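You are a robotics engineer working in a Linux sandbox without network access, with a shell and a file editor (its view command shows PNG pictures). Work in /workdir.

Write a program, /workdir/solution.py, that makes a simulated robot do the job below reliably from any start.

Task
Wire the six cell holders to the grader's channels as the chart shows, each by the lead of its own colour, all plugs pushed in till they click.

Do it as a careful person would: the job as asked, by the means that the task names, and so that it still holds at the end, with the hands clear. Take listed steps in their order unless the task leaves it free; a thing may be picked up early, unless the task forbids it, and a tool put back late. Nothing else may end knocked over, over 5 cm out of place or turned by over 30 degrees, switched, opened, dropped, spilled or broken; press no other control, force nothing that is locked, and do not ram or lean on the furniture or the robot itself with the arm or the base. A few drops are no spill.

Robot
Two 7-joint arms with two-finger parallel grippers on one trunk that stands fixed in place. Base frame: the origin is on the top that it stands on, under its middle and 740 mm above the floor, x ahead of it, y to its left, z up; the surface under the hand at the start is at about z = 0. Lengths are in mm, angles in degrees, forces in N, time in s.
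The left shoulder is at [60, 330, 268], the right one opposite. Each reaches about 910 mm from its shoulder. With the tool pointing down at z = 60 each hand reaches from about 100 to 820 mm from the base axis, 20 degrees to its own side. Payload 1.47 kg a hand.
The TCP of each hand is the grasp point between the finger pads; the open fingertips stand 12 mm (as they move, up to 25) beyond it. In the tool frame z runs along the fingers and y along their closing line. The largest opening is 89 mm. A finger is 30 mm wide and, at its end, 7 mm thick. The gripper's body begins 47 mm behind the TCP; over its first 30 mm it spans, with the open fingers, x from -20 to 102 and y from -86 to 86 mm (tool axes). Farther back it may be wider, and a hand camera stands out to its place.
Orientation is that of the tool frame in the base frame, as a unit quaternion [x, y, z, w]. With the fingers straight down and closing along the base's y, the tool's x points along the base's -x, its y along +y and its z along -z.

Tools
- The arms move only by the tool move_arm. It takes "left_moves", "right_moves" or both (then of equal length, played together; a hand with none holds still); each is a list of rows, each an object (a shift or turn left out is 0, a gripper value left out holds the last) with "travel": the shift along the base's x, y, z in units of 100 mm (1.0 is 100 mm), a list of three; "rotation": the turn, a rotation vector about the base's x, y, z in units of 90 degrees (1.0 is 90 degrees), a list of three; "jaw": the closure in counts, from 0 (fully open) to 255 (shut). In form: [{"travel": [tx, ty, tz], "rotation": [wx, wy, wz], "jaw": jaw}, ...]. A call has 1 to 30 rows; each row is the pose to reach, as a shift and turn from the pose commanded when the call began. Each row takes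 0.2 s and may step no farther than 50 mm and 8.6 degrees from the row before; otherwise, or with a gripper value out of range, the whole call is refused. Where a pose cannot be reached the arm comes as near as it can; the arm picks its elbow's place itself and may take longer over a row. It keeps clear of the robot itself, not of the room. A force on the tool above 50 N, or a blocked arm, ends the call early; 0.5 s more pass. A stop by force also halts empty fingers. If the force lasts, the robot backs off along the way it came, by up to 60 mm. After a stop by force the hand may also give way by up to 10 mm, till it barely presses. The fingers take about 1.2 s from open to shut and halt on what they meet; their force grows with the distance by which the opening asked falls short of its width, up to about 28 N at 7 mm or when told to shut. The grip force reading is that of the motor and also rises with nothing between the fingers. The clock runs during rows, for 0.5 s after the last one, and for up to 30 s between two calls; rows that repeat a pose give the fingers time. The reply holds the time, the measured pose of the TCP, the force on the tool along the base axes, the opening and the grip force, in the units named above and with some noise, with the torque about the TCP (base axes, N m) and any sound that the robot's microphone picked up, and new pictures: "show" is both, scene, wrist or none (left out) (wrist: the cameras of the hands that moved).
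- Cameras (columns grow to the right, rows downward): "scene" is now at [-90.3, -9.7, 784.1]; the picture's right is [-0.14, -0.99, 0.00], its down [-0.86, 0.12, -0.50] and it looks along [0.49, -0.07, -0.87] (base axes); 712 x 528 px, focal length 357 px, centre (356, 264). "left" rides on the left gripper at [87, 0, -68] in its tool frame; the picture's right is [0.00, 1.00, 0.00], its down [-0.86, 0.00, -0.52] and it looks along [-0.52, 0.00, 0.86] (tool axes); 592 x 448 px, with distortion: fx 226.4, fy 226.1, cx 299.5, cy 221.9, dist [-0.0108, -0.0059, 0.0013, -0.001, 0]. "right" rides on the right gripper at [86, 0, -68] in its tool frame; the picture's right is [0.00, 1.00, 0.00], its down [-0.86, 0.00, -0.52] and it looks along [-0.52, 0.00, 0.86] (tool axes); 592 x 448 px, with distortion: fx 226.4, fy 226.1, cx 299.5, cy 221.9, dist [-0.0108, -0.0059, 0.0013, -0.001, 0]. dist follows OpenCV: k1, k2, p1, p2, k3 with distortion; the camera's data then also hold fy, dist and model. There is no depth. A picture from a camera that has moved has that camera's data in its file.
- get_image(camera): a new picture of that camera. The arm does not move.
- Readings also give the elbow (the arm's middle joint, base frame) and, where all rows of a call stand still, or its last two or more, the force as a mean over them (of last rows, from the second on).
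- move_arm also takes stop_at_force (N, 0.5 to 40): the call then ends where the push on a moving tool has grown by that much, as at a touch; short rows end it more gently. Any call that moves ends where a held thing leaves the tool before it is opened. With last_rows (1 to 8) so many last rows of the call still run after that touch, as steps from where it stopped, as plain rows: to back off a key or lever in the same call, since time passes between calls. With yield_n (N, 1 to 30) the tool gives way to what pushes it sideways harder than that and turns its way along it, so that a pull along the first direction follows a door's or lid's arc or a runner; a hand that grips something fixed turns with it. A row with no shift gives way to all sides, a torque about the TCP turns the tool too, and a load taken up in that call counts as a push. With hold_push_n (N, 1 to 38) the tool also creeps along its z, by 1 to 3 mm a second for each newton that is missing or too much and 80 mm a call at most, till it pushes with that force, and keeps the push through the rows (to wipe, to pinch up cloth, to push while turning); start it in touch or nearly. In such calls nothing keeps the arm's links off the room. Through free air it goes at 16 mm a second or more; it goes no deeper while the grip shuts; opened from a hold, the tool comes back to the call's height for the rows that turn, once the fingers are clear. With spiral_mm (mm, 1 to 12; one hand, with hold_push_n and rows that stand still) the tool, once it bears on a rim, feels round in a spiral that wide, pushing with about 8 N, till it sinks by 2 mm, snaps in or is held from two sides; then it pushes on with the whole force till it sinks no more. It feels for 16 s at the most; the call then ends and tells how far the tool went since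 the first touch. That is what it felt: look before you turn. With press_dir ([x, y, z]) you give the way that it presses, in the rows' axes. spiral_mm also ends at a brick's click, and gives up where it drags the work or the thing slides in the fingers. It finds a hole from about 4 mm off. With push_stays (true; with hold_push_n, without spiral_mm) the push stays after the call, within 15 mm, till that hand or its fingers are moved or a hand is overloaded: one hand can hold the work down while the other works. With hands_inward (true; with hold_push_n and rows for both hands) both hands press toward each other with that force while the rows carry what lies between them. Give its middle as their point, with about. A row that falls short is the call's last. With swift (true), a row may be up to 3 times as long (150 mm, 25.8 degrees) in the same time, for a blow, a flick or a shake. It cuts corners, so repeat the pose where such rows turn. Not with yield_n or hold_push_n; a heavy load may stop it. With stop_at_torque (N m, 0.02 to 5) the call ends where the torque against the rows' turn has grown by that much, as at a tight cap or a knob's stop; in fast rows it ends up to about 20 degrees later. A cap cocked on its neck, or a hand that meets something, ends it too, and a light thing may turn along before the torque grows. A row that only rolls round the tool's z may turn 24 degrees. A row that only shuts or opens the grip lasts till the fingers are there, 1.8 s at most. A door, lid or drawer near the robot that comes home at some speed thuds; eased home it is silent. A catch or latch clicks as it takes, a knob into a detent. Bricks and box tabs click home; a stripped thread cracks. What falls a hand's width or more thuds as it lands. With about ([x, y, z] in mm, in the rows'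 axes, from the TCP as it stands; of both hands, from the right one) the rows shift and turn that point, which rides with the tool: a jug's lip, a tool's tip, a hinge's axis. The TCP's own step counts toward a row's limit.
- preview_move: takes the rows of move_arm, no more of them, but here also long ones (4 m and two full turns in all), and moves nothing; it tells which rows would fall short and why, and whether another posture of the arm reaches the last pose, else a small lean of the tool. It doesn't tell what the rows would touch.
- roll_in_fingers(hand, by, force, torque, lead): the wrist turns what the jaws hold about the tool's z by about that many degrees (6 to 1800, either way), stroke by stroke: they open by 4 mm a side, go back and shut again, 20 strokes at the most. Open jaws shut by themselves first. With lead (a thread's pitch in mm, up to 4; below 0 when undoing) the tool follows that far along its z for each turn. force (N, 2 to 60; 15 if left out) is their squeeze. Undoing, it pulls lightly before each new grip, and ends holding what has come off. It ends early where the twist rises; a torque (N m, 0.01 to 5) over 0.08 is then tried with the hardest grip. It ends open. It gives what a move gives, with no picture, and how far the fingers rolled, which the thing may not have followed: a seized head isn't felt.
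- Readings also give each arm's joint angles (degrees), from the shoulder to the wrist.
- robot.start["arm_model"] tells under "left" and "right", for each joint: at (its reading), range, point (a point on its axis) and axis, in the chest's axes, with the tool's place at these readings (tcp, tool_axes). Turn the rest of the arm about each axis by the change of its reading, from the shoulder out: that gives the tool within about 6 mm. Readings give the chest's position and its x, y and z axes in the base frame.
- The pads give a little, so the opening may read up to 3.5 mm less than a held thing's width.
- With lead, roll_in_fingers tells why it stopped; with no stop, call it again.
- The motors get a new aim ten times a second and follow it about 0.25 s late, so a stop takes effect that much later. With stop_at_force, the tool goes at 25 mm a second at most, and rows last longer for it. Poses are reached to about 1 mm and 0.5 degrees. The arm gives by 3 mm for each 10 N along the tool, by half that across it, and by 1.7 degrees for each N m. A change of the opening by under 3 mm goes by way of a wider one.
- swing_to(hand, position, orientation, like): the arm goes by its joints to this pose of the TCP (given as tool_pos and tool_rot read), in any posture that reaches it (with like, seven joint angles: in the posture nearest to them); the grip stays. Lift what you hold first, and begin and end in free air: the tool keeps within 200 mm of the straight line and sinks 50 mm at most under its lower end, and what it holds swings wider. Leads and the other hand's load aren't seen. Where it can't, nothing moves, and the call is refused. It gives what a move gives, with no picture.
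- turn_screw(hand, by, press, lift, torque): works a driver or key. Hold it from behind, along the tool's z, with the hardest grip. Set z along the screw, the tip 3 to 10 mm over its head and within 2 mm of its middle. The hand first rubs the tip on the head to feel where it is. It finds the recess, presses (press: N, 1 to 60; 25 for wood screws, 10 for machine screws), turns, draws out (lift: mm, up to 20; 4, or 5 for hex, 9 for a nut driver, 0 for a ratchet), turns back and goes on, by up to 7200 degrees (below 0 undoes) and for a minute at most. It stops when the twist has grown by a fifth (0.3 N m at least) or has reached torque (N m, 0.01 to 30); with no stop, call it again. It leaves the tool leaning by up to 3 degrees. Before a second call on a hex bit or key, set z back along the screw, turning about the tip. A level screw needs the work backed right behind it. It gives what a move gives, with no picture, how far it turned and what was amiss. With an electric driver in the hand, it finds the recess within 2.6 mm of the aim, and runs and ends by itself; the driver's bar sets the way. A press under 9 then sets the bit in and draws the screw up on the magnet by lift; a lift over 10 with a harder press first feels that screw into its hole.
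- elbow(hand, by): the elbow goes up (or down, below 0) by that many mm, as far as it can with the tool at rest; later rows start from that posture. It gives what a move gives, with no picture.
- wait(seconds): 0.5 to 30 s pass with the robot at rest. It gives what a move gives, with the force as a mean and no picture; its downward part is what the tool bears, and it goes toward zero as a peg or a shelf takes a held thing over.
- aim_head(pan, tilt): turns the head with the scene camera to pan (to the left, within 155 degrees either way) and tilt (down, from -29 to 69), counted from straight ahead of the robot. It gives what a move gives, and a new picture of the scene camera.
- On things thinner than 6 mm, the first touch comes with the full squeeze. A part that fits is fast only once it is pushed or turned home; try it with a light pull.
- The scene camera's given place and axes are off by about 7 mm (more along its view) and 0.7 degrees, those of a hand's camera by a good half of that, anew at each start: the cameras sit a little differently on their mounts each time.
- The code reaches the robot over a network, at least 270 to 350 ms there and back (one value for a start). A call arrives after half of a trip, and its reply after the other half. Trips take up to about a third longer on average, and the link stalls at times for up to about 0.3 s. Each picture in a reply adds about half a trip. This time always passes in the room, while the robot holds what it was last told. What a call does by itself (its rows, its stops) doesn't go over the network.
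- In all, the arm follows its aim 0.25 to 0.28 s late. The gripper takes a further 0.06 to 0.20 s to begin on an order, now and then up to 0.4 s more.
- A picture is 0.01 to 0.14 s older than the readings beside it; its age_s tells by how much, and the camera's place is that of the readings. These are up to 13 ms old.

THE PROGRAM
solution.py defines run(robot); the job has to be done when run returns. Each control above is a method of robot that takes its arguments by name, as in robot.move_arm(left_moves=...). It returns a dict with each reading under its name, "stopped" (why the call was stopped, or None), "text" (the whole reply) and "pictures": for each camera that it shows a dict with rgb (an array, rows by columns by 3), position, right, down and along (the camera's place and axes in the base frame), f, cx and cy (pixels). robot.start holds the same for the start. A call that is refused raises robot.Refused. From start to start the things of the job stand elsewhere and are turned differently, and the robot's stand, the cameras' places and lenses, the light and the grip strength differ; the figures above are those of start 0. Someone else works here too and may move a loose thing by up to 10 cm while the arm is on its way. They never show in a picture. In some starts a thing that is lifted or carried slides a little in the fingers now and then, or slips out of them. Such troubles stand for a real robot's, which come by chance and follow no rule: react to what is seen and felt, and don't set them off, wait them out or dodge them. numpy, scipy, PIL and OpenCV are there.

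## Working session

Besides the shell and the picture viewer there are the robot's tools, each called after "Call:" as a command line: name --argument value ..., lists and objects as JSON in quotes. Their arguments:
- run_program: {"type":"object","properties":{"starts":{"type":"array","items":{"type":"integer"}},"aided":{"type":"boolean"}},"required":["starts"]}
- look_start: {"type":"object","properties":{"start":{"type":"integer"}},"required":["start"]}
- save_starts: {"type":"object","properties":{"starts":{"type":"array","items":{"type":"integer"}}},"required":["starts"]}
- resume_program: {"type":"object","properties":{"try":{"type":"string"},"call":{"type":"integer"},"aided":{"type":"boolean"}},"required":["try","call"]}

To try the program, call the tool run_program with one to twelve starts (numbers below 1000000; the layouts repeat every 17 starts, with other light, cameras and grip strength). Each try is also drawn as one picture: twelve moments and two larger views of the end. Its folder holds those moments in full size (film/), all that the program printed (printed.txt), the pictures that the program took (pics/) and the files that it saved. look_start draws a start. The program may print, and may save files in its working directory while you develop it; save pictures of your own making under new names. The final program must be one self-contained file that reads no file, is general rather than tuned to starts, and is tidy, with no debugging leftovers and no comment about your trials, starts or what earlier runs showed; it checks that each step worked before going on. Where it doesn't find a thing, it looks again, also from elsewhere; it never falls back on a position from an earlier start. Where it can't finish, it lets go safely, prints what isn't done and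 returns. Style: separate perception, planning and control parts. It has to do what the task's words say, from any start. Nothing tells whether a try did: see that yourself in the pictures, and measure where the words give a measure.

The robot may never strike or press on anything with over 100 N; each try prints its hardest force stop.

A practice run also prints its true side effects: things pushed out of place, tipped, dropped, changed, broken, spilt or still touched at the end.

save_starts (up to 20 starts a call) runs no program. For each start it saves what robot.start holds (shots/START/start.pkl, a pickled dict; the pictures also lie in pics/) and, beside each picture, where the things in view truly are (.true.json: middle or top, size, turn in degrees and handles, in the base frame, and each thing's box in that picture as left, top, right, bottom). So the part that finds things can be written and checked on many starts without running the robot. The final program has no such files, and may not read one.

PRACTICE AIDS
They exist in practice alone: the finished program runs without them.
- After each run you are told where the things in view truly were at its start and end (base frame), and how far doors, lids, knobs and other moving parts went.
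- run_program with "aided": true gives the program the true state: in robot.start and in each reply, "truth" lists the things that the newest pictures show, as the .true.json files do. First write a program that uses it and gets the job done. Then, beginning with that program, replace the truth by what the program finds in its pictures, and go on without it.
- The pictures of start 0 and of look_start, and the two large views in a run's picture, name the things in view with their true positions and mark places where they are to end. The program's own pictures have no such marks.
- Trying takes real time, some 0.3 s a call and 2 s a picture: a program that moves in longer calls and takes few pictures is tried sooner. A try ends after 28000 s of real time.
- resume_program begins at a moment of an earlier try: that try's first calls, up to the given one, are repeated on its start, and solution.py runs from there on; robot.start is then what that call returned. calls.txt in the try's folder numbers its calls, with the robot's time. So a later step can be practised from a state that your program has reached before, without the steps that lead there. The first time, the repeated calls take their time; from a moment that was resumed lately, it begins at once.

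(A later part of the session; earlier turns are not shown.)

```bash
cd /workdir; cat src/a_model.py; cat src/d_planning.py
```

```text
"""Wire six cell holders to the channels of a cell grader, as its chart shows.

The parts: what is known of the things and the hands, perception, planning, control, the job.
Lengths are in mm, angles in degrees, forces in N; places are in the base frame unless named
otherwise.
"""
from contextlib import suppress
from dataclasses import dataclass, field, replace
from functools import cache, cached_property
from itertools import combinations, permutations, product

import cv2
import numpy as np
from scipy.ndimage import maximum_filter1d
from scipy.optimize import least_squares, linear_sum_assignment
from scipy.spatial.transform import Rotation

# ======================================================================================
# The things and the hands
# ======================================================================================

UP = np.array([0.0, 0.0, 1.0])

# The colour of each lead as a multiple of the bench top's (red, green, blue).
TINTS = {
    "red": (1.33, 0.52, 0.60),
    "yellow": (1.58, 1.45, 0.57),
    "green": (0.57, 1.12, 0.88),
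    "blue": (0.55, 0.87, 1.85),
    "purple": (0.86, 0.58, 1.62),
    "white": (1.60, 1.68, 2.10),
}
COLOURS = tuple(TINTS)

# The rail's frame: origin in the middle of its row of sockets, x into them, y left, z up.
SOCKET_HEIGHT = 36.0
SOCKET_Y = np.array([318, 249, 180, 107.5, 64.5, 21.5, -21.5, -64.5, -107.5, -180, -249, -318])
HOLDERS = (0, 1, 2, 9, 10, 11)
CHANNELS = (3, 4, 5, 6, 7, 8)
RAIL_BOXES = (
    ((0, -138, -36), (105, 138, 45)),  # grader
    ((-1, -348, -36), (102, 348, 21)),  # holders
    ((-3, -382, -36), (110, 382, -30)),  # base plate
    ((110, -200, -36), (260, 200, 60)),  # the chart's stand
    ((145, -200, 60), (260, 200, 320)),  # chart
)
CHART_FOOT = np.array([155.0, 0.0, 49.0])
CHART_LEAN = 21.0

FULL_OPENING = 89.0
FINGERS_DOWN = np.diag([-1.0, 1.0, -1.0])


def turn(axis, degrees):
    return Rotation.from_euler(axis, degrees, degrees=True).as_matrix()


def wrapped(degrees):
    return (degrees + 180.0) % 360.0 - 180.0


def direction(heading):
    return turn("z", heading)[:, 0]


def heading_of(way):
    return float(np.degrees(np.arctan2(way[1], way[0])))


def corners(low, high):
    return np.array(list(product(*zip(low, high))), float)


def ring(x, radius, count=12):
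    angles = np.linspace(0, 2 * np.pi, count, endpoint=False)
    return np.c_[np.full(count, x), radius * np.cos(angles), radius * np.sin(angles)]


# A plug's frame: origin in the middle of its square body, x toward the pin.
BODY_HALF = np.array([14.0, 6.5, 6.5])
PIN_TIP, BOOT_END = 24.0, -24.0
PLUG_TOP = corners((-13.0, -5.7, 6.5), (13.0, 5.7, 6.5))[::2]
PLUG_BODY = np.concatenate([corners(-half, half) for half in BODY_HALF - 1.2 * (1 - np.eye(3))])
PLUG_BOOT = np.r_[ring(-14.0, 4.5), ring(BOOT_END, 3.0)]
PLUG_ROOM = corners((-15, -8, -7.5), (15, 8, 8))
CABLE_RADIUS, CABLE_LENGTH = 1.8, 510.0
PLUG_TAIL = np.r_[ring(BOOT_END, CABLE_RADIUS), ring(-32.0, CABLE_RADIUS)]


@dataclass(frozen=True)
class Frame:
    origin: np.ndarray
    axes: np.ndarray

    def to_base(self, points):
        return self.origin + np.asarray(points, float) @ self.axes.T

    def to_local(self, points):
        return (np.asarray(points, float) - self.origin) @ self.axes

    def carrying(self, inner):
        return Frame(self.to_base(inner.origin), self.axes @ inner.axes)

    def holding(self, outer):
        return Frame(self.to_local(outer.origin), self.axes.T @ outer.axes)

    @property
    def heading(self):
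        return heading_of(self.axes[:, 0])

    @property
    def dip(self):
        return float(np.degrees(np.arcsin(-self.axes[2, 0])))


def level_frame(origin, heading):
    return Frame(np.asarray(origin, float), turn("z", heading))


def dipped_frame(origin, heading, dip):
    return Frame(np.asarray(origin, float), turn("z", heading) @ turn("y", dip))


def resting_height(dip):
    """Of a plug's middle above the bench, with its nose dipped so far."""
    outline = np.r_[corners(-BODY_HALF, BODY_HALF), PLUG_BOOT, ring(PIN_TIP, 1.7)]
    return -(outline @ turn("y", dip)[2]).min()


@dataclass
class Rail:
    """The grader and the holders on their base plate."""

    frame: Frame
    holder_colours: dict
    offsets: np.ndarray = field(default_factory=lambda: np.zeros((len(SOCKET_Y), 3)))

    def socket(self, index):
        place = np.array([0.0, SOCKET_Y[index], 0.0]) + self.offsets[index]
        return Frame(self.frame.to_base(place), self.frame.axes)

    def seated_plug(self, index):
        return Frame(self.socket(index).to_base([-BODY_HALF[0], 0, 0]), self.frame.axes)

    @property
    def bench_z(self):
        return self.frame.origin[2] - SOCKET_HEIGHT

    def solids(self):
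        return [self.frame.to_base(corners(*box)) for box in RAIL_BOXES]


def fingertip_depth(opening):
    """How far the fingertips stand beyond the TCP; the fingers swing on links."""
    return 24.6 - (opening / 2 - 7.0) ** 2 / 110.0


def hand_parts(opening):
    """The corners of the hand's convex parts in the tool frame."""
    pad, tip = opening / 2, fingertip_depth(opening)
    link = min(pad + 52, 86.0)
    finger = [
        corners((-15, pad, tip - 10), (15, pad + 7, tip)),
        corners((-15, pad, tip - 43), (15, pad + 14, tip - 10)),
        np.r_[corners((-17, pad, tip - 50), (17, pad + 16, tip - 40)),
              corners((-15, 10, -56), (15, 30, -54))],
        np.r_[corners((-9, pad + 5, tip - 52), (9, pad + 15, tip - 42)),
              corners((-9, link - 12, -52 - pad / 2), (9, link, -38 - pad / 2))],
    ]
    return finger + [part * [1, -1, 1] for part in finger] + [
        np.r_[corners((-21, -54, -49), (21, 54, -47)), corners((-38, -54, -150), (38, 54, -110))],
        corners((-58, -17, -123), (-33, 17, -80)),
    ]


CAMERA_HOUSING = corners((73, -17, -102), (112, 17, -62))
ARM_FOOT = ((-60, -60, -280), (60, 60, 60))  # about its shoulder
HEAD_POST = ((-90, -55, 0), (50, 55, 800))



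# ======================================================================================
# Planning
# ======================================================================================

SIDES = {"left": 1, "right": -1}
CAMERA_IN_TOOL = np.array([87.0, 0.0, -68.0])
WRIST_IN_TOOL = np.array([0.0, 0.0, -240.0])
REACH = 700.0  # of the wrist from the shoulder
HIGH_REACH = 670.0  # the same, high above the shoulder
NEAREST = 185.0  # of the TCP to the axis of its arm's foot
NEAREST_TO_OTHER = 148.0
NEAREST_CAMERA = 120.0
WRIST_TURN = (16.0, 318.0)  # of the hand from the line of its arm, outward
CRUISE_HEIGHT = 130.0
CARRY_HEIGHT = 100.0
HAULING_HEIGHT = 572.0
HOVER = 50.0
ROLLS = (7, -7, 12, -12, 16, -16, 19, -19, 22, -22, 25, -25)
WIDE_OPENING, NARROW_OPENING, CABLE_OPENING = 28.0, 20.0, 16.0
LOW_TIPS, HIGH_TIPS = 1.8, 4.4  # above the bench; the high ones clear a cable that lies on it
CLOSE_VIEWS = (((15, 0, 190), -8), ((-65, 55, 190), 0), ((-65, -55, 190), 0))  # camera, pitch
CLOSE_SHIFTS = ((0, 0), (0, 45), (0, -45), (-45, 0), (-30, 90), (-30, -90), (-90, 0))
SWEEPS = range(5, 61, 5)
GRIP_BEHIND_MIDDLE = 6.5
STAGING_DISTANCE = 100.0
DEEPEST_HOLD = 27.0  # of the plug's axis beyond the TCP
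HANGING_TAIL = np.array([-50.0, 0.0, 0.0])  # where the cable of a lifted plug hangs, in its frame
OPEN_BENCH = 170.0  # so far from the sockets, cables can be lifted clear of the seated plugs


def tool_pose(position, yaw=0.0, pitch=0.0, roll=0.0):
    """With all angles 0 the fingers point down and the camera looks ahead."""
    lean = Rotation.from_euler("ZYX", [yaw, -pitch, roll], degrees=True).as_matrix()
    return Frame(np.asarray(position, float), lean @ FINGERS_DOWN)


def viewpoint(camera, yaw=0.0, pitch=0.0):
    """The tool pose that puts the hand's camera at a place."""
    axes = tool_pose(camera, yaw, pitch).axes
    return Frame(np.asarray(camera, float) - axes @ CAMERA_IN_TOOL, axes)


def moved(pose, shift):
    return Frame(pose.origin + shift, pose.axes)


def backed(pose, distance):
    """Drawn back along the fingers."""
    return moved(pose, -distance * pose.axes[:, 2])


def at_height(pose, height):
    return Frame(np.r_[pose.origin[:2], height], pose.axes)


def parking_pose(side):
    return tool_pose([290, 470 * SIDES[side], 320], 60 * SIDES[side])


def ready_pose(side):
    return tool_pose([290, 150 * SIDES[side], 280], 20 * SIDES[side])


def calibration_poses(rail, side):
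    """Views of the sockets from several sides; the first allows for a roughly known rail."""
    sign = SIDES[side]
    views = (((-190, 0, 165), 0, 10), ((-135, 40, 110), 0, 0), ((-180, 65, 85), 5, 28),
             ((-110, -75, 150), 55, 0), ((-120, 40, 165), 25, -14), ((-130, 170, 110), 30, 5))
    return [viewpoint(rail.frame.to_base(np.multiply(camera, [1, sign, 1])),
                      rail.frame.heading + sign * yaw, pitch) for camera, yaw, pitch in views]


def overview_pose(rail, side, y, height=330):
    y = SIDES[side] * np.clip(SIDES[side] * y, -150, 240)
    return viewpoint([max(rail.frame.origin[0] - 205, 195), y, height], pitch=-7)


def inspection_pose(rail, indices):
    """The camera straight above the boots of these sockets' plugs."""
    camera = rail.frame.to_base([-30, SOCKET_Y[indices].mean(), 145])
    return viewpoint(camera, rail.frame.heading + 180, -12)


def pose_for(plug_frame, hold):
    """The tool pose that brings a plug, held so in the tool frame, to a frame."""
    axes = plug_frame.axes @ hold.axes.T
    return Frame(plug_frame.origin - axes @ hold.origin, axes)


def square_axes(backward):
    """The axes of a plug that lies square in the fingers, in the tool frame."""
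    return FINGERS_DOWN @ turn("z", 180 * backward)


def squared(hold):
    return Frame(hold.origin, square_axes(hold.axes[0, 0] > 0))


@cache
def loop_shapes(first, second):
    """Outlines that the slack of a lead between two sockets may take, in the rail's frame."""
    angles = np.linspace(0, np.pi, 25)
    share = angles / (2 * np.pi) + (1 - np.cos(angles)) / 4
    across = SOCKET_Y[first] + share * (SOCKET_Y[second] - SOCKET_Y[first])
    return [np.float32([[60, across[0]],
                        *zip(-45 - depth * np.sin(angles), across + skew * np.sin(angles) ** 2),
                        [60, across[-1]]])
            for depth, skew in product((55, 85, 130, 185), (-35, 0, 35))]


@cache
def hand_points(opening):
    return np.concatenate([edge_points(part, 7) for part in hand_parts(opening) + [CAMERA_HOUSING]])


@dataclass(frozen=True)
class Arm:
    """Where an arm can hold its hand."""

    side: str
    shoulder: Frame

    def azimuth(self, pose):
        return heading_of(pose.origin - self.shoulder.origin)

    def radius(self, pose):
        return np.linalg.norm((pose.origin - self.shoulder.origin)[:2])

    def angles(self, pose):
        """Yaw, pitch and roll; the yaw is counted the way that this arm's wrist can turn."""
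        yaw, tilt, roll = Rotation.from_matrix(pose.axes @ FINGERS_DOWN).as_euler("ZYX", degrees=True)
        middle = self.azimuth(pose) + 150.0 * SIDES[self.side]
        return np.array([middle + wrapped(yaw - middle), -tilt, roll])

    def stretch(self, pose):
        return np.linalg.norm(pose.to_base(WRIST_IN_TOOL) - self.shoulder.origin)

    def wrist_turn(self, pose):
        return SIDES[self.side] * (self.angles(pose)[0] - self.azimuth(pose))

    def reaches(self, pose, spare=0.0):
        return (self.radius(pose) > NEAREST + spare and self.stretch(pose) < REACH - spare
                and WRIST_TURN[0] < self.wrist_turn(pose) < WRIST_TURN[1])

    def raised(self, pose, height):
        """A pose at a greater height, and as much nearer to the shoulder as that takes."""
        inward = (self.shoulder.origin - pose.origin) * [1, 1, 0]
        poses = [moved(at_height(pose, height), share * inward) for share in np.linspace(0, 0.6, 25)]
        return next((pose for pose in poses if self.stretch(pose) < HIGH_REACH), poses[-1])

    def posture(self, pose):
        """Rough joint angles that hold a pose with the elbow up and a little outward."""
        inward = -SIDES[self.side] * self.azimuth(pose)
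        return [inward + 25.0, -30.0, -25.0, 130.0, -10.0, 80.0, self.wrist_turn(pose) - 180.0]


@dataclass
class Grasp:
    """The fingers come down so far off the pose, and slide to it; that sweeps cables away."""

    arm: Arm
    pose: Frame
    hold: Frame
    opening: float
    cost: float
    sweep: np.ndarray = field(default_factory=lambda: np.zeros(3))
    hindrance: float = 0.0

    @property
    def entry(self):
        return moved(self.pose, self.sweep)

    def among(self, cables):
        """The grasp with the length of cable that the fingers would meet on their way down.

        What comes between the pads counts most; under the tips a cable is only pushed down.
        """
        x, y, z = self.entry.to_local(cables).T
        reached = ramp(fingertip_depth(self.opening) - z + CABLE_RADIUS, 0.3, 2.5) * (np.abs(x) < 16)
        weights = np.interp(np.abs(y) - self.opening / 2, (0, 2, 7.5, 9), (1, 0.25, 0.25, 0))
        length = cable_length(reached * weights)
        return replace(self, hindrance=length, cost=self.cost + 12 * length)


@dataclass
class Pick:
    """Take a plug to a socket; unless direct, only to where it can be gripped for that."""

    target: Plug
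    grasp: Grasp
    socket: int
    direct: bool
    cost: float
    haul: bool = False  # on the way, pull the whole lead out and lay its other plug in the open


@dataclass
class Draw:
    """Take a lead by its cable, draw its end out from where it lies and lay it in the open."""

    target: Spot
    grasp: Grasp
    cost: float


@dataclass
class Sockets:
    """The sockets of one lead."""

    open: list
    filled: list

    @property
    def both(self):
        return tuple(sorted(self.open + self.filled))

    def other_than(self, socket):
        return sum(self.both) - socket


@dataclass
class Obstacles:
    """The frames of plugs, and points of cables."""

    seated: list
    loose: list
    cables: np.ndarray = field(default_factory=NO_CABLES.copy)


class Planner:
    """Chooses grasps and places that the arms can reach without touching anything else."""

    def __init__(self, rail, arms):
        self.rail, self.arms = rail, arms

    def clearance(self, pose, opening, plugs):
        """The least distance from the hand to the fixed things and to plugs at these frames."""
        points = pose.to_base(hand_points(round(opening)))
        boxes = [(self.rail.frame, *box) for box in RAIL_BOXES]
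        boxes += [(arm.shoulder, *ARM_FOOT) for arm in self.arms]
        boxes += [(level_frame([0, 0, 0], 0), *HEAD_POST)]
        boxes += [(frame, (BOOT_END, -6.5, -6.5), (PIN_TIP - 4, 6.5, 6.5)) for frame in plugs
                  if np.linalg.norm(frame.origin - pose.origin) < 110]
        return min(np.linalg.norm(np.maximum(np.maximum(low - local, local - high), 0), axis=1).min()
                   for frame, low, high in boxes for local in [frame.to_local(points)])
< truncated lines 427-428 >
... pose):
        camera = Frame(pose.to_base(CAMERA_IN_TOOL), pose.axes)
        return arm.reaches(pose) and all(
            other.radius(pose) > NEAREST_TO_OTHER and other.radius(camera) > NEAREST_CAMERA
            for other in self.arms)

    def has_room(self, grasp, obstacles):
        poses = [backed(grasp.entry, distance) for distance in (0, 15, 30)]
        poses += [grasp.pose] * bool(grasp.sweep.any())
        return self.within_reach(grasp.arm, grasp.entry) and all(
            self.clearance(pose, grasp.opening, obstacles.seated + obstacles.loose) > 1.5
            for pose in poses)

    def close_looks(self, arm, point, yaw):
        """Poses that show a place of the bench from three sides, with about this yaw."""
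        hidden_from = max(-self.rail.frame.to_local(point)[0] - 30, 0)
        for shift, twist in product(CLOSE_SHIFTS, sorted(range(-180, 180, 20), key=abs)):
            around = level_frame(np.r_[point[:2], self.rail.bench_z], yaw + twist)
            poses = [viewpoint(around.to_base(np.add(camera, [*shift, 0])), around.heading, pitch)
                     for camera, pitch in CLOSE_VIEWS]
            if all(self.rail.frame.to_local(pose.to_base(CAMERA_IN_TOOL))[0] < hidden_from
                   and self.within_reach(arm, pose) and self.clearance(pose, FULL_OPENING, []) > 12
                   for pose in poses):
                return poses
        return None

    # ---- the order of the leads ----

    def harm(self, sockets, plug, its_sockets):
        """The extra steps that a loose plug is likely to need once a lead hangs between these
        sockets: that may come to lie on it, or around it and hold it back on a long way."""
        place = self.rail.frame.to_local(plug.frame.origin)
        depths = np.array([cv2.pointPolygonTest(loop, place[:2].tolist(), True)
                           for loop in loop_shapes(*sockets)])
        apart = abs(SOCKET_Y[list(sockets)].mean() - SOCKET_Y[list(its_sockets)].mean())
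        covered = ramp(np.abs(depths), 35, 15) * (0.7 + ramp(-place[0], 110, 60))
        return np.mean(covered + ramp(depths, -25, 0) * apart / 330)

    def ranks(self, plugs, sockets):
        """For each lead, the extra steps that it would cost in all to do it first.

        sockets holds the pair of each lead that is still to be done.
        """
        harms = {(first, later): sum(self.harm(sockets[first], plug, sockets[later])
                                     for plug in plugs if plug.colour == later)
                 for first, later in permutations(sockets, 2)}
        totals = {order: sum(harms[pair] for pair in combinations(order, 2))
                  for order in permutations(sockets)}
        return {colour: min(total for order, total in totals.items() if order[0] == colour)
                - min(totals.values()) for colour in sockets}

    def overhangs(self, socket, plug):
        """How much a plug in this socket and its tail would hang over a loose one (0 to 1)."""
        x, y, _ = self.rail.socket(socket).to_local(plug.frame.origin)
        return ramp(abs(y), 55, 25) * ramp(-x, 150, 80)

    # ---- plugs ----

    def grasp_at(self, arm, frame, backward, roll, opening, tip_gap):
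        """The fingers astride the plug's body, their tips so far above its lower face."""
        rolled = frame.axes @ turn("x", roll)
        raised = BODY_HALF[2] * (np.cos(np.radians(roll)) + abs(np.sin(np.radians(roll))) - 1)
        frame = Frame(frame.origin + 0.8 * raised * UP, rolled)
        height = fingertip_depth(opening) + tip_gap - BODY_HALF[2]
        pose = Frame(frame.to_base([-GRIP_BEHIND_MIDDLE, 0, height]), rolled @ square_axes(backward).T)
        lowest = pose.to_base(hand_points(round(opening)))[:, 2].min()
        pose = backed(pose, max(self.rail.bench_z + tip_gap - lowest, 0) / rolled[2, 2])
        cost = 3 * abs(roll) + 0.15 * roll ** 2 + 5 * backward + 8 * (opening < WIDE_OPENING) + 3 * tip_gap
        return Grasp(arm, pose, pose.holding(frame), opening, cost)

    def plug_grasp(self, arm, frame, backward, obstacles):
        """The best grasp that has room, or None."""
        openings = (WIDE_OPENING, NARROW_OPENING)
        low, high = ([self.grasp_at(arm, frame, backward, 0, opening, tip_gap) for opening in openings]
                     for tip_gap in (LOW_TIPS, HIGH_TIPS))
        if not self.within_reach(arm, low[0].pose):
            return None
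        rolled = [self.grasp_at(arm, frame, backward, roll, NARROW_OPENING, LOW_TIPS * (abs(roll) < 10))
                  for roll in ROLLS]
        x, y, z = frame.to_local(obstacles.cables).T
        on_top = cable_length((np.abs(x) < PIN_TIP) & (np.abs(y) < 5) & (z > 1))
        plain = [replace(grasp, cost=grasp.cost + 9 * on_top) for grasp in low + high + rolled]
        swept = [replace(grasp, sweep=offset * direction(frame.heading),
                         cost=grasp.cost + 50 + 0.3 * offset)
                 for grasp, offset in product(high, SWEEPS) if len(obstacles.cables)]
        grasps = sorted((grasp.among(obstacles.cables) for grasp in plain + swept),
                        key=lambda grasp: grasp.cost)
        return next((grasp for grasp in grasps
                     if grasp.hold.origin[2] < DEEPEST_HOLD and self.has_room(grasp, obstacles)), None)

    def awkwardness(self, arm, pose):
        """A cost for being stretched out or near the foot of either arm."""
        apart = min(arm.radius(pose) for arm in self.arms)
        return 0.3 * max(arm.stretch(pose) - 600, 0) + 0.6 * max(NEAREST + 60 - apart, 0)

    def picks(self, plug, sockets, obstacles, arms=None):
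        """The ways to bring a plug to one of these sockets; both arms reach the channels."""
        for arm, backward in product(arms or self.arms, (False, True)):
            grasp = self.plug_grasp(arm, plug.frame, backward, obstacles)
            for socket in sockets if grasp else ():
                pose = pose_for(self.rail.seated_plug(socket), grasp.hold)
                swing = abs(arm.angles(pose)[0] - arm.angles(grasp.pose)[0])
                direct = arm.reaches(pose)
                cost = (grasp.cost + 0.15 * swing + 100 * (not direct) + 60 * (socket in HOLDERS)
                        + self.awkwardness(arm, pose) + self.awkwardness(arm, grasp.pose))
                if swing < 200 or len(sockets) > 1:
                    yield Pick(plug, grasp, socket, direct, cost)

    def goes_straight(self, frame, sockets, obstacles):
        """Whether a plug laid at this frame could be gripped well for one of these sockets, even
        if its cable turns it somewhat."""
        return all(any(pick.direct and pick.grasp.opening == WIDE_OPENING for pick in
                       self.picks(Plug("", level_frame(frame.origin, frame.heading + twist)), sockets, obstacles))
                   for twist in (30, -30))

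    def staging_frame(self, socket):
        return moved(self.rail.socket(socket), -STAGING_DISTANCE * self.rail.frame.axes[:, 0])

    def staging_pose(self, socket, hold):
        return at_height(pose_for(self.staging_frame(socket), squared(hold)), CARRY_HEIGHT)

    def insertion_pose(self, socket, hold, obstacles):
        """The tool's pose with the plug home, or None if the plug sits too badly for that.

        A slightly tipped plug straightens itself in the socket; only the rest is made up for.
        """
        level = squared(hold).axes
        tip = Rotation.from_matrix(level.T @ hold.axes).as_rotvec(degrees=True)[1]
        axes = level @ turn("y", tip - np.clip(tip, -6, 4))
        straightened = Frame(hold.to_base([PIN_TIP, 0, 0]) - PIN_TIP * axes[:, 0], axes)
        pose = pose_for(self.rail.seated_plug(socket), straightened)
        fits = abs(tip) < 25 and hold.origin[2] < DEEPEST_HOLD
        return pose if fits and self.clearance(pose, 13, obstacles.seated) > 0.5 else None

    def pressing_grasp(self, socket):
        """A grasp of the plug that sits in a socket."""
        grasps = []
        for arm, backward in product(self.arms, (False, True)):
            axes = square_axes(backward)
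            hold = Frame(axes @ [GRIP_BEHIND_MIDDLE + 1, 0, -20], axes)
            pose = pose_for(self.rail.seated_plug(socket), hold)
            cost = arm.stretch(pose) + 10 * backward + 1000 * (not arm.reaches(pose))
            grasps.append(Grasp(arm, pose, hold, WIDE_OPENING, cost))
        return min(grasps, key=lambda grasp: grasp.cost)

    # ---- cables ----

    def cable_grasp(self, arm, spot, backward):
        """The fingers astride a cable; the hold tells where its plug lies once it is laid out."""
        tips = max(spot.frame.origin[2] - 6, self.rail.bench_z + 0.2)
        pose = Frame(np.r_[spot.frame.origin[:2], tips + fingertip_depth(CABLE_OPENING)],
                     spot.frame.axes @ square_axes(backward).T)
        axes = square_axes(backward)
        hold = Frame(axes @ [0.9 * spot.along, 0, BODY_HALF[2] - fingertip_depth(CABLE_OPENING)], axes)
        return Grasp(arm, pose, hold, CABLE_OPENING, 5 * backward + self.awkwardness(arm, pose))

    def draw(self, pieces, along, obstacles, arms=None):
        """The best way to take a cable about so far from its plug, or None.

        pieces holds spots, each with the points of the other cables about it.
        """
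        draws = [Draw(spot, grasp, grasp.cost + 500 * spot.clutter + 0.6 * abs(spot.along - along))
                 for (spot, cables), arm, backward in product(pieces, arms or self.arms, (False, True))
                 for grasp in [self.cable_grasp(arm, spot, backward).among(cables)]]
        return next((draw for draw in sorted(draws, key=lambda draw: draw.cost)
                     if self.has_room(draw.grasp, obstacles)), None)

    def leashed(self, pose, sockets, along):
        """A pose, brought as near to a lead's seated end as a grip so far from the loose one needs."""
        for index in sockets.filled:
            span = pose.origin - self.rail.socket(index).origin
            leash = 0.85 * (CABLE_LENGTH - along)
            level = np.sqrt(max(leash ** 2 - span[2] ** 2, 50.0 ** 2))
            pose = moved(pose, -span * [1, 1, 0] * max(1 - level / np.linalg.norm(span[:2]), 0))
        return pose

    def in_the_open(self, arm, pose):
        """A pose, shifted away from the rail toward the open bench as far as the arm gets."""
        lacking = max(OPEN_BENCH + self.rail.frame.to_local(pose.origin)[0], 0)
        poses = [moved(pose, -shift * self.rail.frame.axes[:, 0]) for shift in np.linspace(lacking, 0, 8)]
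        return next((pose for pose in poses if self.within_reach(arm, pose)), poses[-1])

    def drawing_way(self, draw, goal, sockets):
        """Out, up till the plug hangs free, across, and down on an arc that keeps its cable taut."""
        along, hold = draw.target.along, draw.grasp.hold
        ahead = goal.to_base(hold.origin * [1, 1, 0]) - goal.origin
        height = goal.origin[2] + along + 50
        out = self.in_the_open(draw.grasp.arm, at_height(draw.grasp.pose, CARRY_HEIGHT))
        arc = [moved(goal, ahead * (1 - np.sin(angle)) + (0.85 * along * np.cos(angle) + 10) * UP)
               for angle in np.radians([0, 30, 60, 90])]
        way = [at_height(draw.grasp.pose, CARRY_HEIGHT - 20), out, at_height(out, height),
               at_height(arc[0], height), *arc]
        return [self.leashed(pose, sockets, along) for pose in way]

    def remoteness(self, places):
        """A cost for laying a plug so near to the robot that it may end out of reach."""
        feet = [np.linalg.norm((places - arm.shoulder.origin)[:, :2], axis=1) for arm in self.arms]
        return 2.0 * np.maximum(NEAREST + 90 - np.min(feet, 0), 0) + 2.5 * np.maximum(200 - places[:, 0], 0)

    def hauling_way(self, arm, start, hold, socket, last_socket, crowding):
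        """The way up that lifts a lead by one plug till it hangs free, and the way down that sets
        the other plug on a free place and lays the cable from there toward the socket."""
        end = self.staging_pose(socket, hold)
        tail = end.carrying(squared(hold)).to_base(HANGING_TAIL)
        places = self.rail.frame.to_base([[-distance, y, BODY_HALF[2] - SOCKET_HEIGHT] for distance, y
                                          in product(range(130, 271, 20), range(-420, 421, 20))])
        spans = np.linalg.norm((places - tail)[:, :2], axis=1)
        tops = [at_height(moved(end, place - tail), HAULING_HEIGHT) for place in places]
        costs = (self.remoteness(places) + 0.5 * np.abs(spans - 250)
                 + 0.5 * np.linalg.norm(places - self.rail.socket(last_socket).origin, axis=1)
                 + [1000 * (arm.stretch(top) > HIGH_REACH or not self.within_reach(arm, top)) for top in tops])
        costs += sum(1500 * crowding([level_frame(place, heading) for place in places])
                     for heading in range(0, 360, 90))
        best = costs.argmin()
        out = self.in_the_open(arm, at_height(start, CARRY_HEIGHT + 20))
        up = [at_height(start, CARRY_HEIGHT), out, *(arm.raised(out, z) for z in (400, HAULING_HEIGHT))]
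        touching = self.rail.bench_z + CABLE_LENGTH
        return [*up, tops[best]], [at_height(tops[best], touching), at_height(end, touching - spans[best]), end]

    def resting_pose(self, arm, hold, near, sockets, obstacles, crowding):
        """The tool pose that lays a held plug on a free place of the bench, not far from where
        it is now, from where it can go straight to one of its sockets; None if there is none."""
        frames = [self.rail.frame.carrying(level_frame([-distance, y, BODY_HALF[2] - SOCKET_HEIGHT], heading))
                  for distance, y, heading in product(range(90, 311, 20), range(-420, 421, 20),
                                                      range(0, 360, 45))]
        along = abs(hold.origin[0])
        landings = np.array([frame.origin + along * UP for frame in frames])
        hands = np.array([pose_for(frame, hold).origin for frame in frames])
        costs = np.linalg.norm((hands - near.origin)[:, :2], axis=1) + 6000 * crowding(frames)
        costs += self.remoteness(landings) + 0.4 * np.linalg.norm(landings - self.rail.socket(sockets.open[0]).origin, axis=1)
        for index, places in product(sockets.filled, (landings, hands)):
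            span = np.linalg.norm(places - self.rail.socket(index).origin, axis=1)
            costs += 6 * np.maximum(span - 0.8 * (CABLE_LENGTH - along), 0)
        for index in np.argsort(costs)[:500]:
            pose = pose_for(frames[index], hold)
            if (arm.reaches(pose, spare=20) and self.awkwardness(arm, pose) < 25
                    and abs(arm.angles(pose)[0] - arm.angles(near)[0]) < 150
                    and self.clearance(pose, WIDE_OPENING, obstacles.seated + obstacles.loose) > 8
                    and self.goes_straight(frames[index], sockets.open, obstacles)):
                return pose
        return None
```

```bash
cd /workdir; cat src/c_plugs.py
```

```text
# ---- plugs ---------------------------------------------------------------------------

# Edges that cross a held plug's picture: a point of each in the plug's frame, and the way along
# the plug in which the picture gets brighter there.
HELD_EDGES_FROM_BEHIND = ((14.7, 4.2, 6.0, 1), (14.7, 0.7, 6.0, 1), (-12.8, 1.0, 4.4, 1),
                          (-22.5, 0.7, 1.9, -1), (-11.7, 4.8, -6.0, -1))
HELD_EDGES_FROM_AHEAD = ((-13.0, 4.8, 6.0, -1), (-12.8, 0.7, 6.0, 1), (-23.0, 0.7, 2.9, -1),
                         (13.3, 4.5, -6.0, 1))


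@dataclass
class Part:
    """A part of a lead."""

    colour: str
    frame: Frame

    def is_same(self, other, tolerance):
        return (other.colour == self.colour
                and np.linalg.norm((other.frame.origin - self.frame.origin)[:2]) < tolerance)


@dataclass
class Plug(Part):
    """A plug as it was seen; body and boot tell how clearly those parts show (-1 to 1)."""

    body: float = 1.0
    boot: float = 1.0

    @property
    def clear(self):
        return self.body > 0.3 and self.boot > -0.35 and self.body + 0.6 * self.boot > 0.5


class PlugMatcher:
    """Compares a piece of a picture with how a plug of one colour would look there."""

    WEIGHTS = np.float32([1, 1, 2, 1])  # of the top, the sides, the boot and the tail

    def __init__(self, view, colour, middle, shifts):
        self.view, self.scale = view, view.pixels_per_mm(middle)
        centre = view.project(middle)
        around = view.project(middle + corners((-34, -34, -20), (34, 34, 30)))
        half = np.minimum(np.abs(around - centre).max(0), 50 * self.scale).clip(2, 120)
        self.corner, self.size = np.floor(centre - half).astype(int), np.ceil(2 * half).astype(int) + 2
        offsets = np.clip(view.project(middle + shifts) - centre, -100, 100)
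        self.margin = int(np.abs(offsets).max()) + 2
        self.offsets = np.float32(offsets + self.margin)
        own, dark = self._cut(view.colours[colour]), self._cut(view.dark)
        other = self._cut(view.any_colour) - own
        gains = [2 * own + other - 1, own - 0.4 * (1 - own - other - dark), 2 * dark + other - 1, own]
        self.open = self._cut(view.open)[..., None]
        self.gains = np.dstack(gains) * self.open

    def _cut(self, image):
        shift = np.float32(np.c_[np.eye(2), self.margin - self.corner])
        return cv2.warpAffine(image, shift, tuple(map(int, self.size + 2 * self.margin)))

    def _silhouette(self, points):
        pixels = (np.clip(self.view.project(points) - self.corner, -999, 999) + 0.5) * 4 - 0.5
        mask = np.zeros(self.size[::-1] * 4, np.uint8)
        cv2.fillConvexPoly(mask, cv2.convexHull((pixels * 16).round().astype(np.int32)), 255, shift=4)
        return cv2.resize(mask, tuple(map(int, self.size)), interpolation=cv2.INTER_AREA) / np.float32(255)

    def parts(self, frame):
        """The pixels that each part of a plug at this frame would fill."""
        top, body, boot, tail = (self._silhouette(frame.to_base(part))
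                                 for part in (PLUG_TOP, PLUG_BODY, PLUG_BOOT, PLUG_TAIL))
        if frame.to_local(self.view.frame.origin)[0] > -BODY_HALF[0]:
            boot = boot * (1 - body)
        else:
            top, body = top * (1 - boot), body * (1 - boot)
        return np.dstack([top, np.maximum(body - top, 0), boot, tail * (1 - np.maximum(body, boot))])

    def scores(self, frame):
        """For each shift of a plug from this frame, the area that it explains in square mm."""
        scores = cv2.matchTemplate(self.gains, self.parts(frame) * self.WEIGHTS, cv2.TM_CCORR)
        return cv2.remap(scores, self.offsets, None, cv2.INTER_CUBIC) / self.scale ** 2

    def clearness(self, frame):
        """The summed gain and the area of each part; what is hidden counts a little."""
        parts, inner = self.parts(frame), np.s_[self.margin:-self.margin]
        return [(image[inner, inner] * parts).sum((0, 1)) for image in (self.gains, 0.3 + 0.7 * self.open)]


def fit_plug(views, colour, place, bench_z, reach):
    """The plug that best explains the views, within reach of a place.

    It is taken to lie flat on the bench unless several views tell otherwise.
    """
    stereo = len(views) > 1
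    frame, lift = level_frame(place, 0), 0.0
    for step, twists, tips, lifts in ((1.25, range(0, 360, 15), range(0, 61, 20), np.arange(0, 36, 2.0)),
                                      (0.35, range(-12, 13, 3), (-15, -10, 0, 10, 15), np.arange(-3, 3.1, 0.5))):
        across = np.arange(-round(reach / step), round(reach / step) + 1) * step
        shifts = np.array([[[x, y, z] for x in across for y in across]
                           for z in (lifts if stereo else [0.0])])
        trials = [dipped_frame(np.r_[frame.origin[:2], bench_z + resting_height(dip) + lift], heading, dip)
                  for heading in frame.heading + np.array(twists)
                  for dip in frame.dip + np.array(tips if stereo else [0])]
        middle = np.mean([trial.origin for trial in trials], 0)
        matchers = [PlugMatcher(view, colour, middle, shifts) for view in views]
        raised = lift + shifts[..., 2]
        fits = []
        for trial in trials:
            scores = (np.mean([matcher.scores(trial) for matcher in matchers], 0)
                      - 1.0 * abs(trial.dip) - np.maximum(3 * raised, -30 * raised))
            shift = shifts.reshape(-1, 3)[scores.argmax()]
            fits.append((scores.max(), Frame(trial.origin + shift, trial.axes), lift + shift[2]))
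        _, frame, lift = max(fits, key=lambda fit: fit[0])
        reach = 3.0
    gains, areas = np.sum([matcher.clearness(frame) for matcher in matchers], 0)
    return Plug(colour, frame, float(gains[0] / (areas[0] + 1)), float(gains[2] / (areas[2] + 1)))


def find_plugs(view, rail, colours):
    """The loose plugs of these colours that show clearly in front of the rail."""
    step, far = 1.5, rail.frame.origin[0] + 5
    grid = plane_grid([far, 600, rail.bench_z + 10], [0, -1, 0], [-1, 0, 0], (1250, far - 60), step)
    plugs = []
    for colour in colours:
        filled = view.sample(view.colours[colour] * view.open, grid)
        small = cv2.dilate(cv2.blur(filled, (41, 41)), np.ones((31, 31))) < 0.5
        fullness = cv2.GaussianBlur(filled, (0, 0), 4.0 / step) * small
        for _ in range(7):
            cell = np.unravel_index(fullness.argmax(), fullness.shape)
            if fullness[cell] < 0.48:
                break
            plug = fit_plug([view], colour, grid[cell], rail.bench_z, 12)
            fullness[np.linalg.norm(grid - grid[cell], axis=2) < 10] = 0
            if plug.clear:
                local = np.abs(plug.frame.to_local(grid))
                fullness[(local[..., 0] < 22) & (local[..., 1] < 10)] = 0
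                plugs.append(plug)
    return best_pairs(plugs)


def best_pairs(plugs):
    """At most the two clearest plugs of each colour, and only one at a place."""
    kept = []
    for plug in sorted(plugs, key=lambda plug: -plug.body - 0.3 * plug.boot):
        offsets = [np.abs(other.frame.to_local(plug.frame.origin)[:2]) for other in kept]
        if sum(other.colour == plug.colour for other in kept) < 2 and not any(
                np.all(offset < ((24, 9) if other.colour == plug.colour else (12, 6)))
                for other, offset in zip(kept, offsets)):
            kept.append(plug)
    return kept


def find_held_plug(view, expected, widely):
    """By how much the plug between the fingers has risen and tipped nose down there.

    The fingers shade the plug, so it is found by its edges and not by its colour.
    """
    from_behind = expected.to_local(view.frame.origin)[0] < 0
    edges = np.array(HELD_EDGES_FROM_BEHIND if from_behind else HELD_EDGES_FROM_AHEAD)
    probes = np.array([[[[x + step * bright, y * flank, z] for step in (0.9, -0.9)]
                        for flank in (1, -1)] for x, y, z, bright in edges])
    rises = np.arange(-10, 8.1, 0.25) if widely else np.arange(-6, 3.1, 0.25)
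    tips = np.arange(-45, 45.1) if widely else np.arange(-8, 16.1)
    tipped = np.array([probes @ turn("y", tip).T for tip in tips])
    points = expected.to_base(tipped[:, None] + np.outer(rises, UP)[:, None, None, None])
    shades = view.sample(view.rgb.astype(np.float32), points)
    contrast = (shades[..., 0, :] - shades[..., 1, :]).mean(-2).max(-1).clip(0)
    score = np.sqrt(contrast + 6).sum(-1) - 0.2 * np.abs(rises + 1) - 0.06 * np.abs(tips)[:, None]
    tip, rise = np.unravel_index(score.argmax(), score.shape)
    log("edges", contrast[tip, rise].round())
    return rises[rise], tips[tip]


def socket_gap(view, rail, index, colour):
    """How far the plug in a socket stands out from its home, or None if none shows there.

    It is told by the two ends of the black boot, seen from straight above.
    """
    home = rail.seated_plug(index)
    gaps, sways = np.arange(-3, 10.1, 0.25), np.arange(-4, 4.1, 0.5)
    shifts = np.array([[[-gap, sway, 0] for sway in sways] for gap in gaps])[:, :, None]

    def shade(image, x, z):
        points = np.array([[x, y, z] for y in (-0.8, 0, 0.8)])
        return view.sample(image, home.to_base(shifts + points)).mean(2)

    score = sum(np.sqrt((shade(view.brightness, x + way, z) - shade(view.brightness, x - way, z)).clip(0))
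                for x, z, way in ((-BODY_HALF[0], 5.0, 1.3), (BOOT_END, 2.0, -1.3)))
    best = np.unravel_index(score.argmax(), score.shape)
    body = np.mean([shade(view.colours[colour], x, 6.5)[best] for x in range(-10, 11, 2)])
    boot = np.mean([shade(view.dark, x, 4.0)[best] for x in (-21, -19, -17)])
    log("gap", int(index), gaps[best[0]], sways[best[1]], body, boot, score.max())
    return gaps[best[0]] if min(body, boot) > 0.5 else None


# ---- cables --------------------------------------------------------------------------

TRACE_STEP = 4.0
CLOUD_STEP = 1.5
NO_CABLES = np.zeros((0, 3))


@dataclass
class Spot(Part):
    """A piece of cable; its x points along the cable to the plug, which is so far away."""

    along: float
    clutter: float


def seen_at(view, points, height):
    """Where points appear to be if they are taken to lie at this height."""
    rays = points - view.frame.origin
    return view.frame.origin + rays * (height - view.frame.origin[2]) / rays[..., 2:]


def trace_cable(view, colour, plug_frame, bench_z, length):
    """Points along a plug's cable from its boot on, a step apart, taken to lie on the bench."""
    own = view.colours[colour] * view.open
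    gain = own + 0.3 * np.maximum(view.any_colour - own, 1 - view.open) - 0.35
    boot, start = seen_at(view, plug_frame.to_base([[BOOT_END + 4, 0, 0], [BOOT_END, 0, 0]]),
                          bench_z + CABLE_RADIUS)
    paths, headings = start[None, None], np.arctan2(*(start - boot)[1::-1])[None]
    scores = peaks = np.zeros(1)
    bends = np.radians([0, 5, -5, 12, -12, 24, -24])
    best = (0.0, paths[0])
    for _ in range(int(length / TRACE_STEP)):
        parents = np.repeat(np.arange(len(paths)), len(bends))
        headings = np.add.outer(headings, bends).ravel()
        steps = TRACE_STEP * np.c_[np.cos(headings), np.sin(headings), 0 * headings]
        ends = paths[parents, -1] + steps
        scores = (np.add.outer(scores, -1.2 * bends ** 2).ravel()
                  + view.sample(gain, [ends, ends - steps / 2]).mean(0))
        peaks = np.maximum(peaks[parents], scores)
        order = np.argsort(-scores)
        order = order[scores[order] > peaks[order] - 2.0]
        if not len(order):
            break
        cells = np.c_[ends[:, :2] / 1.5, headings / 0.15].round()[order]
        kept = order[np.sort(np.unique(cells, axis=0, return_index=True)[1])[:250]]
        paths = np.concatenate([paths[parents[kept]], ends[kept, None]], 1)
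        headings, scores, peaks = headings[kept], scores[kept], peaks[kept]
        if scores[0] > best[0]:
            best = (scores[0], paths[0])
    return best[1]


def trace_anywhere(view, rail, colour):
    """Some plain stretches of a lead's cable on the bench."""
    step, far = 2.0, rail.frame.origin[0] - 20
    grid = plane_grid([far, 600, rail.bench_z + CABLE_RADIUS], [0, -1, 0], [-1, 0, 0], (1200, far - 40), step)
    filled = view.sample(view.colours[colour] * view.open, grid)
    thin = cv2.GaussianBlur(filled, (0, 0), 1.0) - 1.5 * cv2.GaussianBlur(filled, (0, 0), 5.0)
    traces = []
    while thin.max() > 0.2 and len(traces) < 4:
        seed = grid[np.unravel_index(thin.argmax(), thin.shape)]
        ahead, behind = max(
            ([trace_cable(view, colour, level_frame(seed - BOOT_END * direction(way), way), rail.bench_z, 160)
              for way in (heading, heading + 180)] for heading in range(0, 180, 30)),
            key=lambda halves: sum(map(len, halves)))
        traces.append(np.r_[ahead[:0:-1], behind])
        thin[np.linalg.norm(grid - seed, axis=2) < 100] = 0
    return traces


def other_colours(view, *colours):
    return np.max([view.colours[name] for name in COLOURS if name not in colours], 0) * view.open


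def share_filled(view, image, frame, along, sideways, height=0.0):
    """For each distance along a frame, the share of the points across it that the image fills."""
    points = np.array([[[x, y, height] for y in sideways] for x in along])
    return (view.sample(image, frame.to_base(points)) > 0.5).mean(1)


def clutter_at(view, colour, frame):
    """How much else lies where fingers would come down astride a cable; a crossing is about 1."""
    astride, beside = range(-19, 20), np.r_[-19:-6, 7:20]
    own = view.colours[colour]
    return sum(share_filled(view, image, frame, range(-20, 21), sideways).sum() / 3.5
               for image, sideways in ((view.any_colour - own, astride), (own, beside),
                                       (1 - view.open, astride)))


def crossings(view, plug):
    """About how many other cables lie where fingers would come down astride a plug."""
    others = other_colours(view, plug.colour)
    return share_filled(view, others, plug.frame, range(-22, 12), range(-18, 19), -3.0).sum() / 3.5


def cable_spots(view, colour, trace):
    """The pieces of a traced cable that show plainly."""
    for i in range(9, len(trace) - 3, 2):
        frame = level_frame(trace[i], heading_of(trace[i - 3] - trace[i + 3]))
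        if share_filled(view, view.colours[colour], frame, range(-8, 9), [0]).mean() > 0.5:
            yield Spot(colour, frame, i * TRACE_STEP - BOOT_END, clutter_at(view, colour, frame))


def find_cables(views, around, bench_z):
    """For each colour, the points about a level frame that all views show in that colour.

    They lie a grid step apart across the width of each cable, at the height of its middle.
    """
    heights = bench_z + CABLE_RADIUS + np.r_[0:16, 16:55:2]
    level = around.to_base(plane_grid([75, 45, 0], [0, -1, 0], [-1, 0, 0], (90, 135), CLOUD_STEP))
    grid = level * [1, 1, 0] + np.outer(heights, UP)[:, None, None]
    fills, seen = [], []
    for view in views:
        maps = cv2.GaussianBlur(np.dstack([*view.colours.values(), view.open]), (0, 0), 1.0)
        samples = view.sample(maps, grid)
        seen.append(samples[..., -1:] > 0.9)
        fills.append(np.where(seen[-1], samples[..., :-1], 0.8))
    agreement = np.prod(fills, 0) * (np.min(fills, 0) > 0.45) * (np.sum(seen, 0) > 1)
    peaks = (agreement > 0) & (agreement == maximum_filter1d(agreement, 7, axis=0))
    peaks[1:] &= ~peaks[:-1]
    return {name: grid[peaks[..., i]] for i, name in enumerate(COLOURS)}


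def cable_length(weights):
    """The length of cable that points of a cloud stand for, each by its weight."""
    return np.sum(weights) * CLOUD_STEP ** 2 / (2.5 * CABLE_RADIUS)


def about_plug(cables, plug):
    """The points that belong neither to a plug nor to its tail, nor to its bright pin."""
    points = []
    for name, own in cables.items():
        x, y, z = plug.frame.to_local(own).T
        overhead = np.abs(z + BODY_HALF[2] - SOCKET_HEIGHT) < 7
        itself = (name == plug.colour) & (np.abs(y) < np.where(np.abs(x) < 19, 10, 6)) & ~overhead
        pin = (name == "white") & (x > 11) & (x < 29) & (np.abs(y) < 4.5)
        points.append(own[~itself & ~pin])
    return np.concatenate(points)


def cable_pieces(cables, spot):
    """The straight pieces of a spot's cable near it, each with the points that are not its own."""
    own = cables[spot.colour]
    others = np.concatenate([points for name, points in cables.items() if name != spot.colour])
    for point in own[np.linalg.norm((own - spot.frame.origin)[:, :2], axis=1) < 35][::4]:
        near = own[np.linalg.norm(own - point, axis=1) < 12]
        if len(near) > 20:
            spreads, ways = np.linalg.eigh(np.cov(near[:, :2].T))
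            way = ways[:, 1] * np.copysign(1, ways[:, 1] @ spot.frame.axes[:2, 0])
            frame = level_frame(near.mean(0), heading_of(way))
            if spreads[0] < 3.5 and spreads[1] > 30:
                along = spot.along - spot.frame.to_local(frame.origin)[0]
                yield (Spot(spot.colour, frame, along, 0.0),
                       np.r_[others, own[np.abs(frame.to_local(own)[:, 1]) > 5]])


def crowding(view, frames, tail, but=None):
    """For plugs at these frames, the share of the room that they, their tails and the fingers
    need which is taken up. What is out of sight counts a little."""
    zone = plane_grid([45, 33, -4], [0, -1, 0], [-1, 0, 0], (66, 45 + tail), 3.0).reshape(-1, 3)
    taken = cv2.blur(other_colours(view, but) - 0.06 * view.open, (3, 3))
    return 0.06 + view.sample(taken, [frame.to_base(zone) for frame in frames]).mean(1)
```

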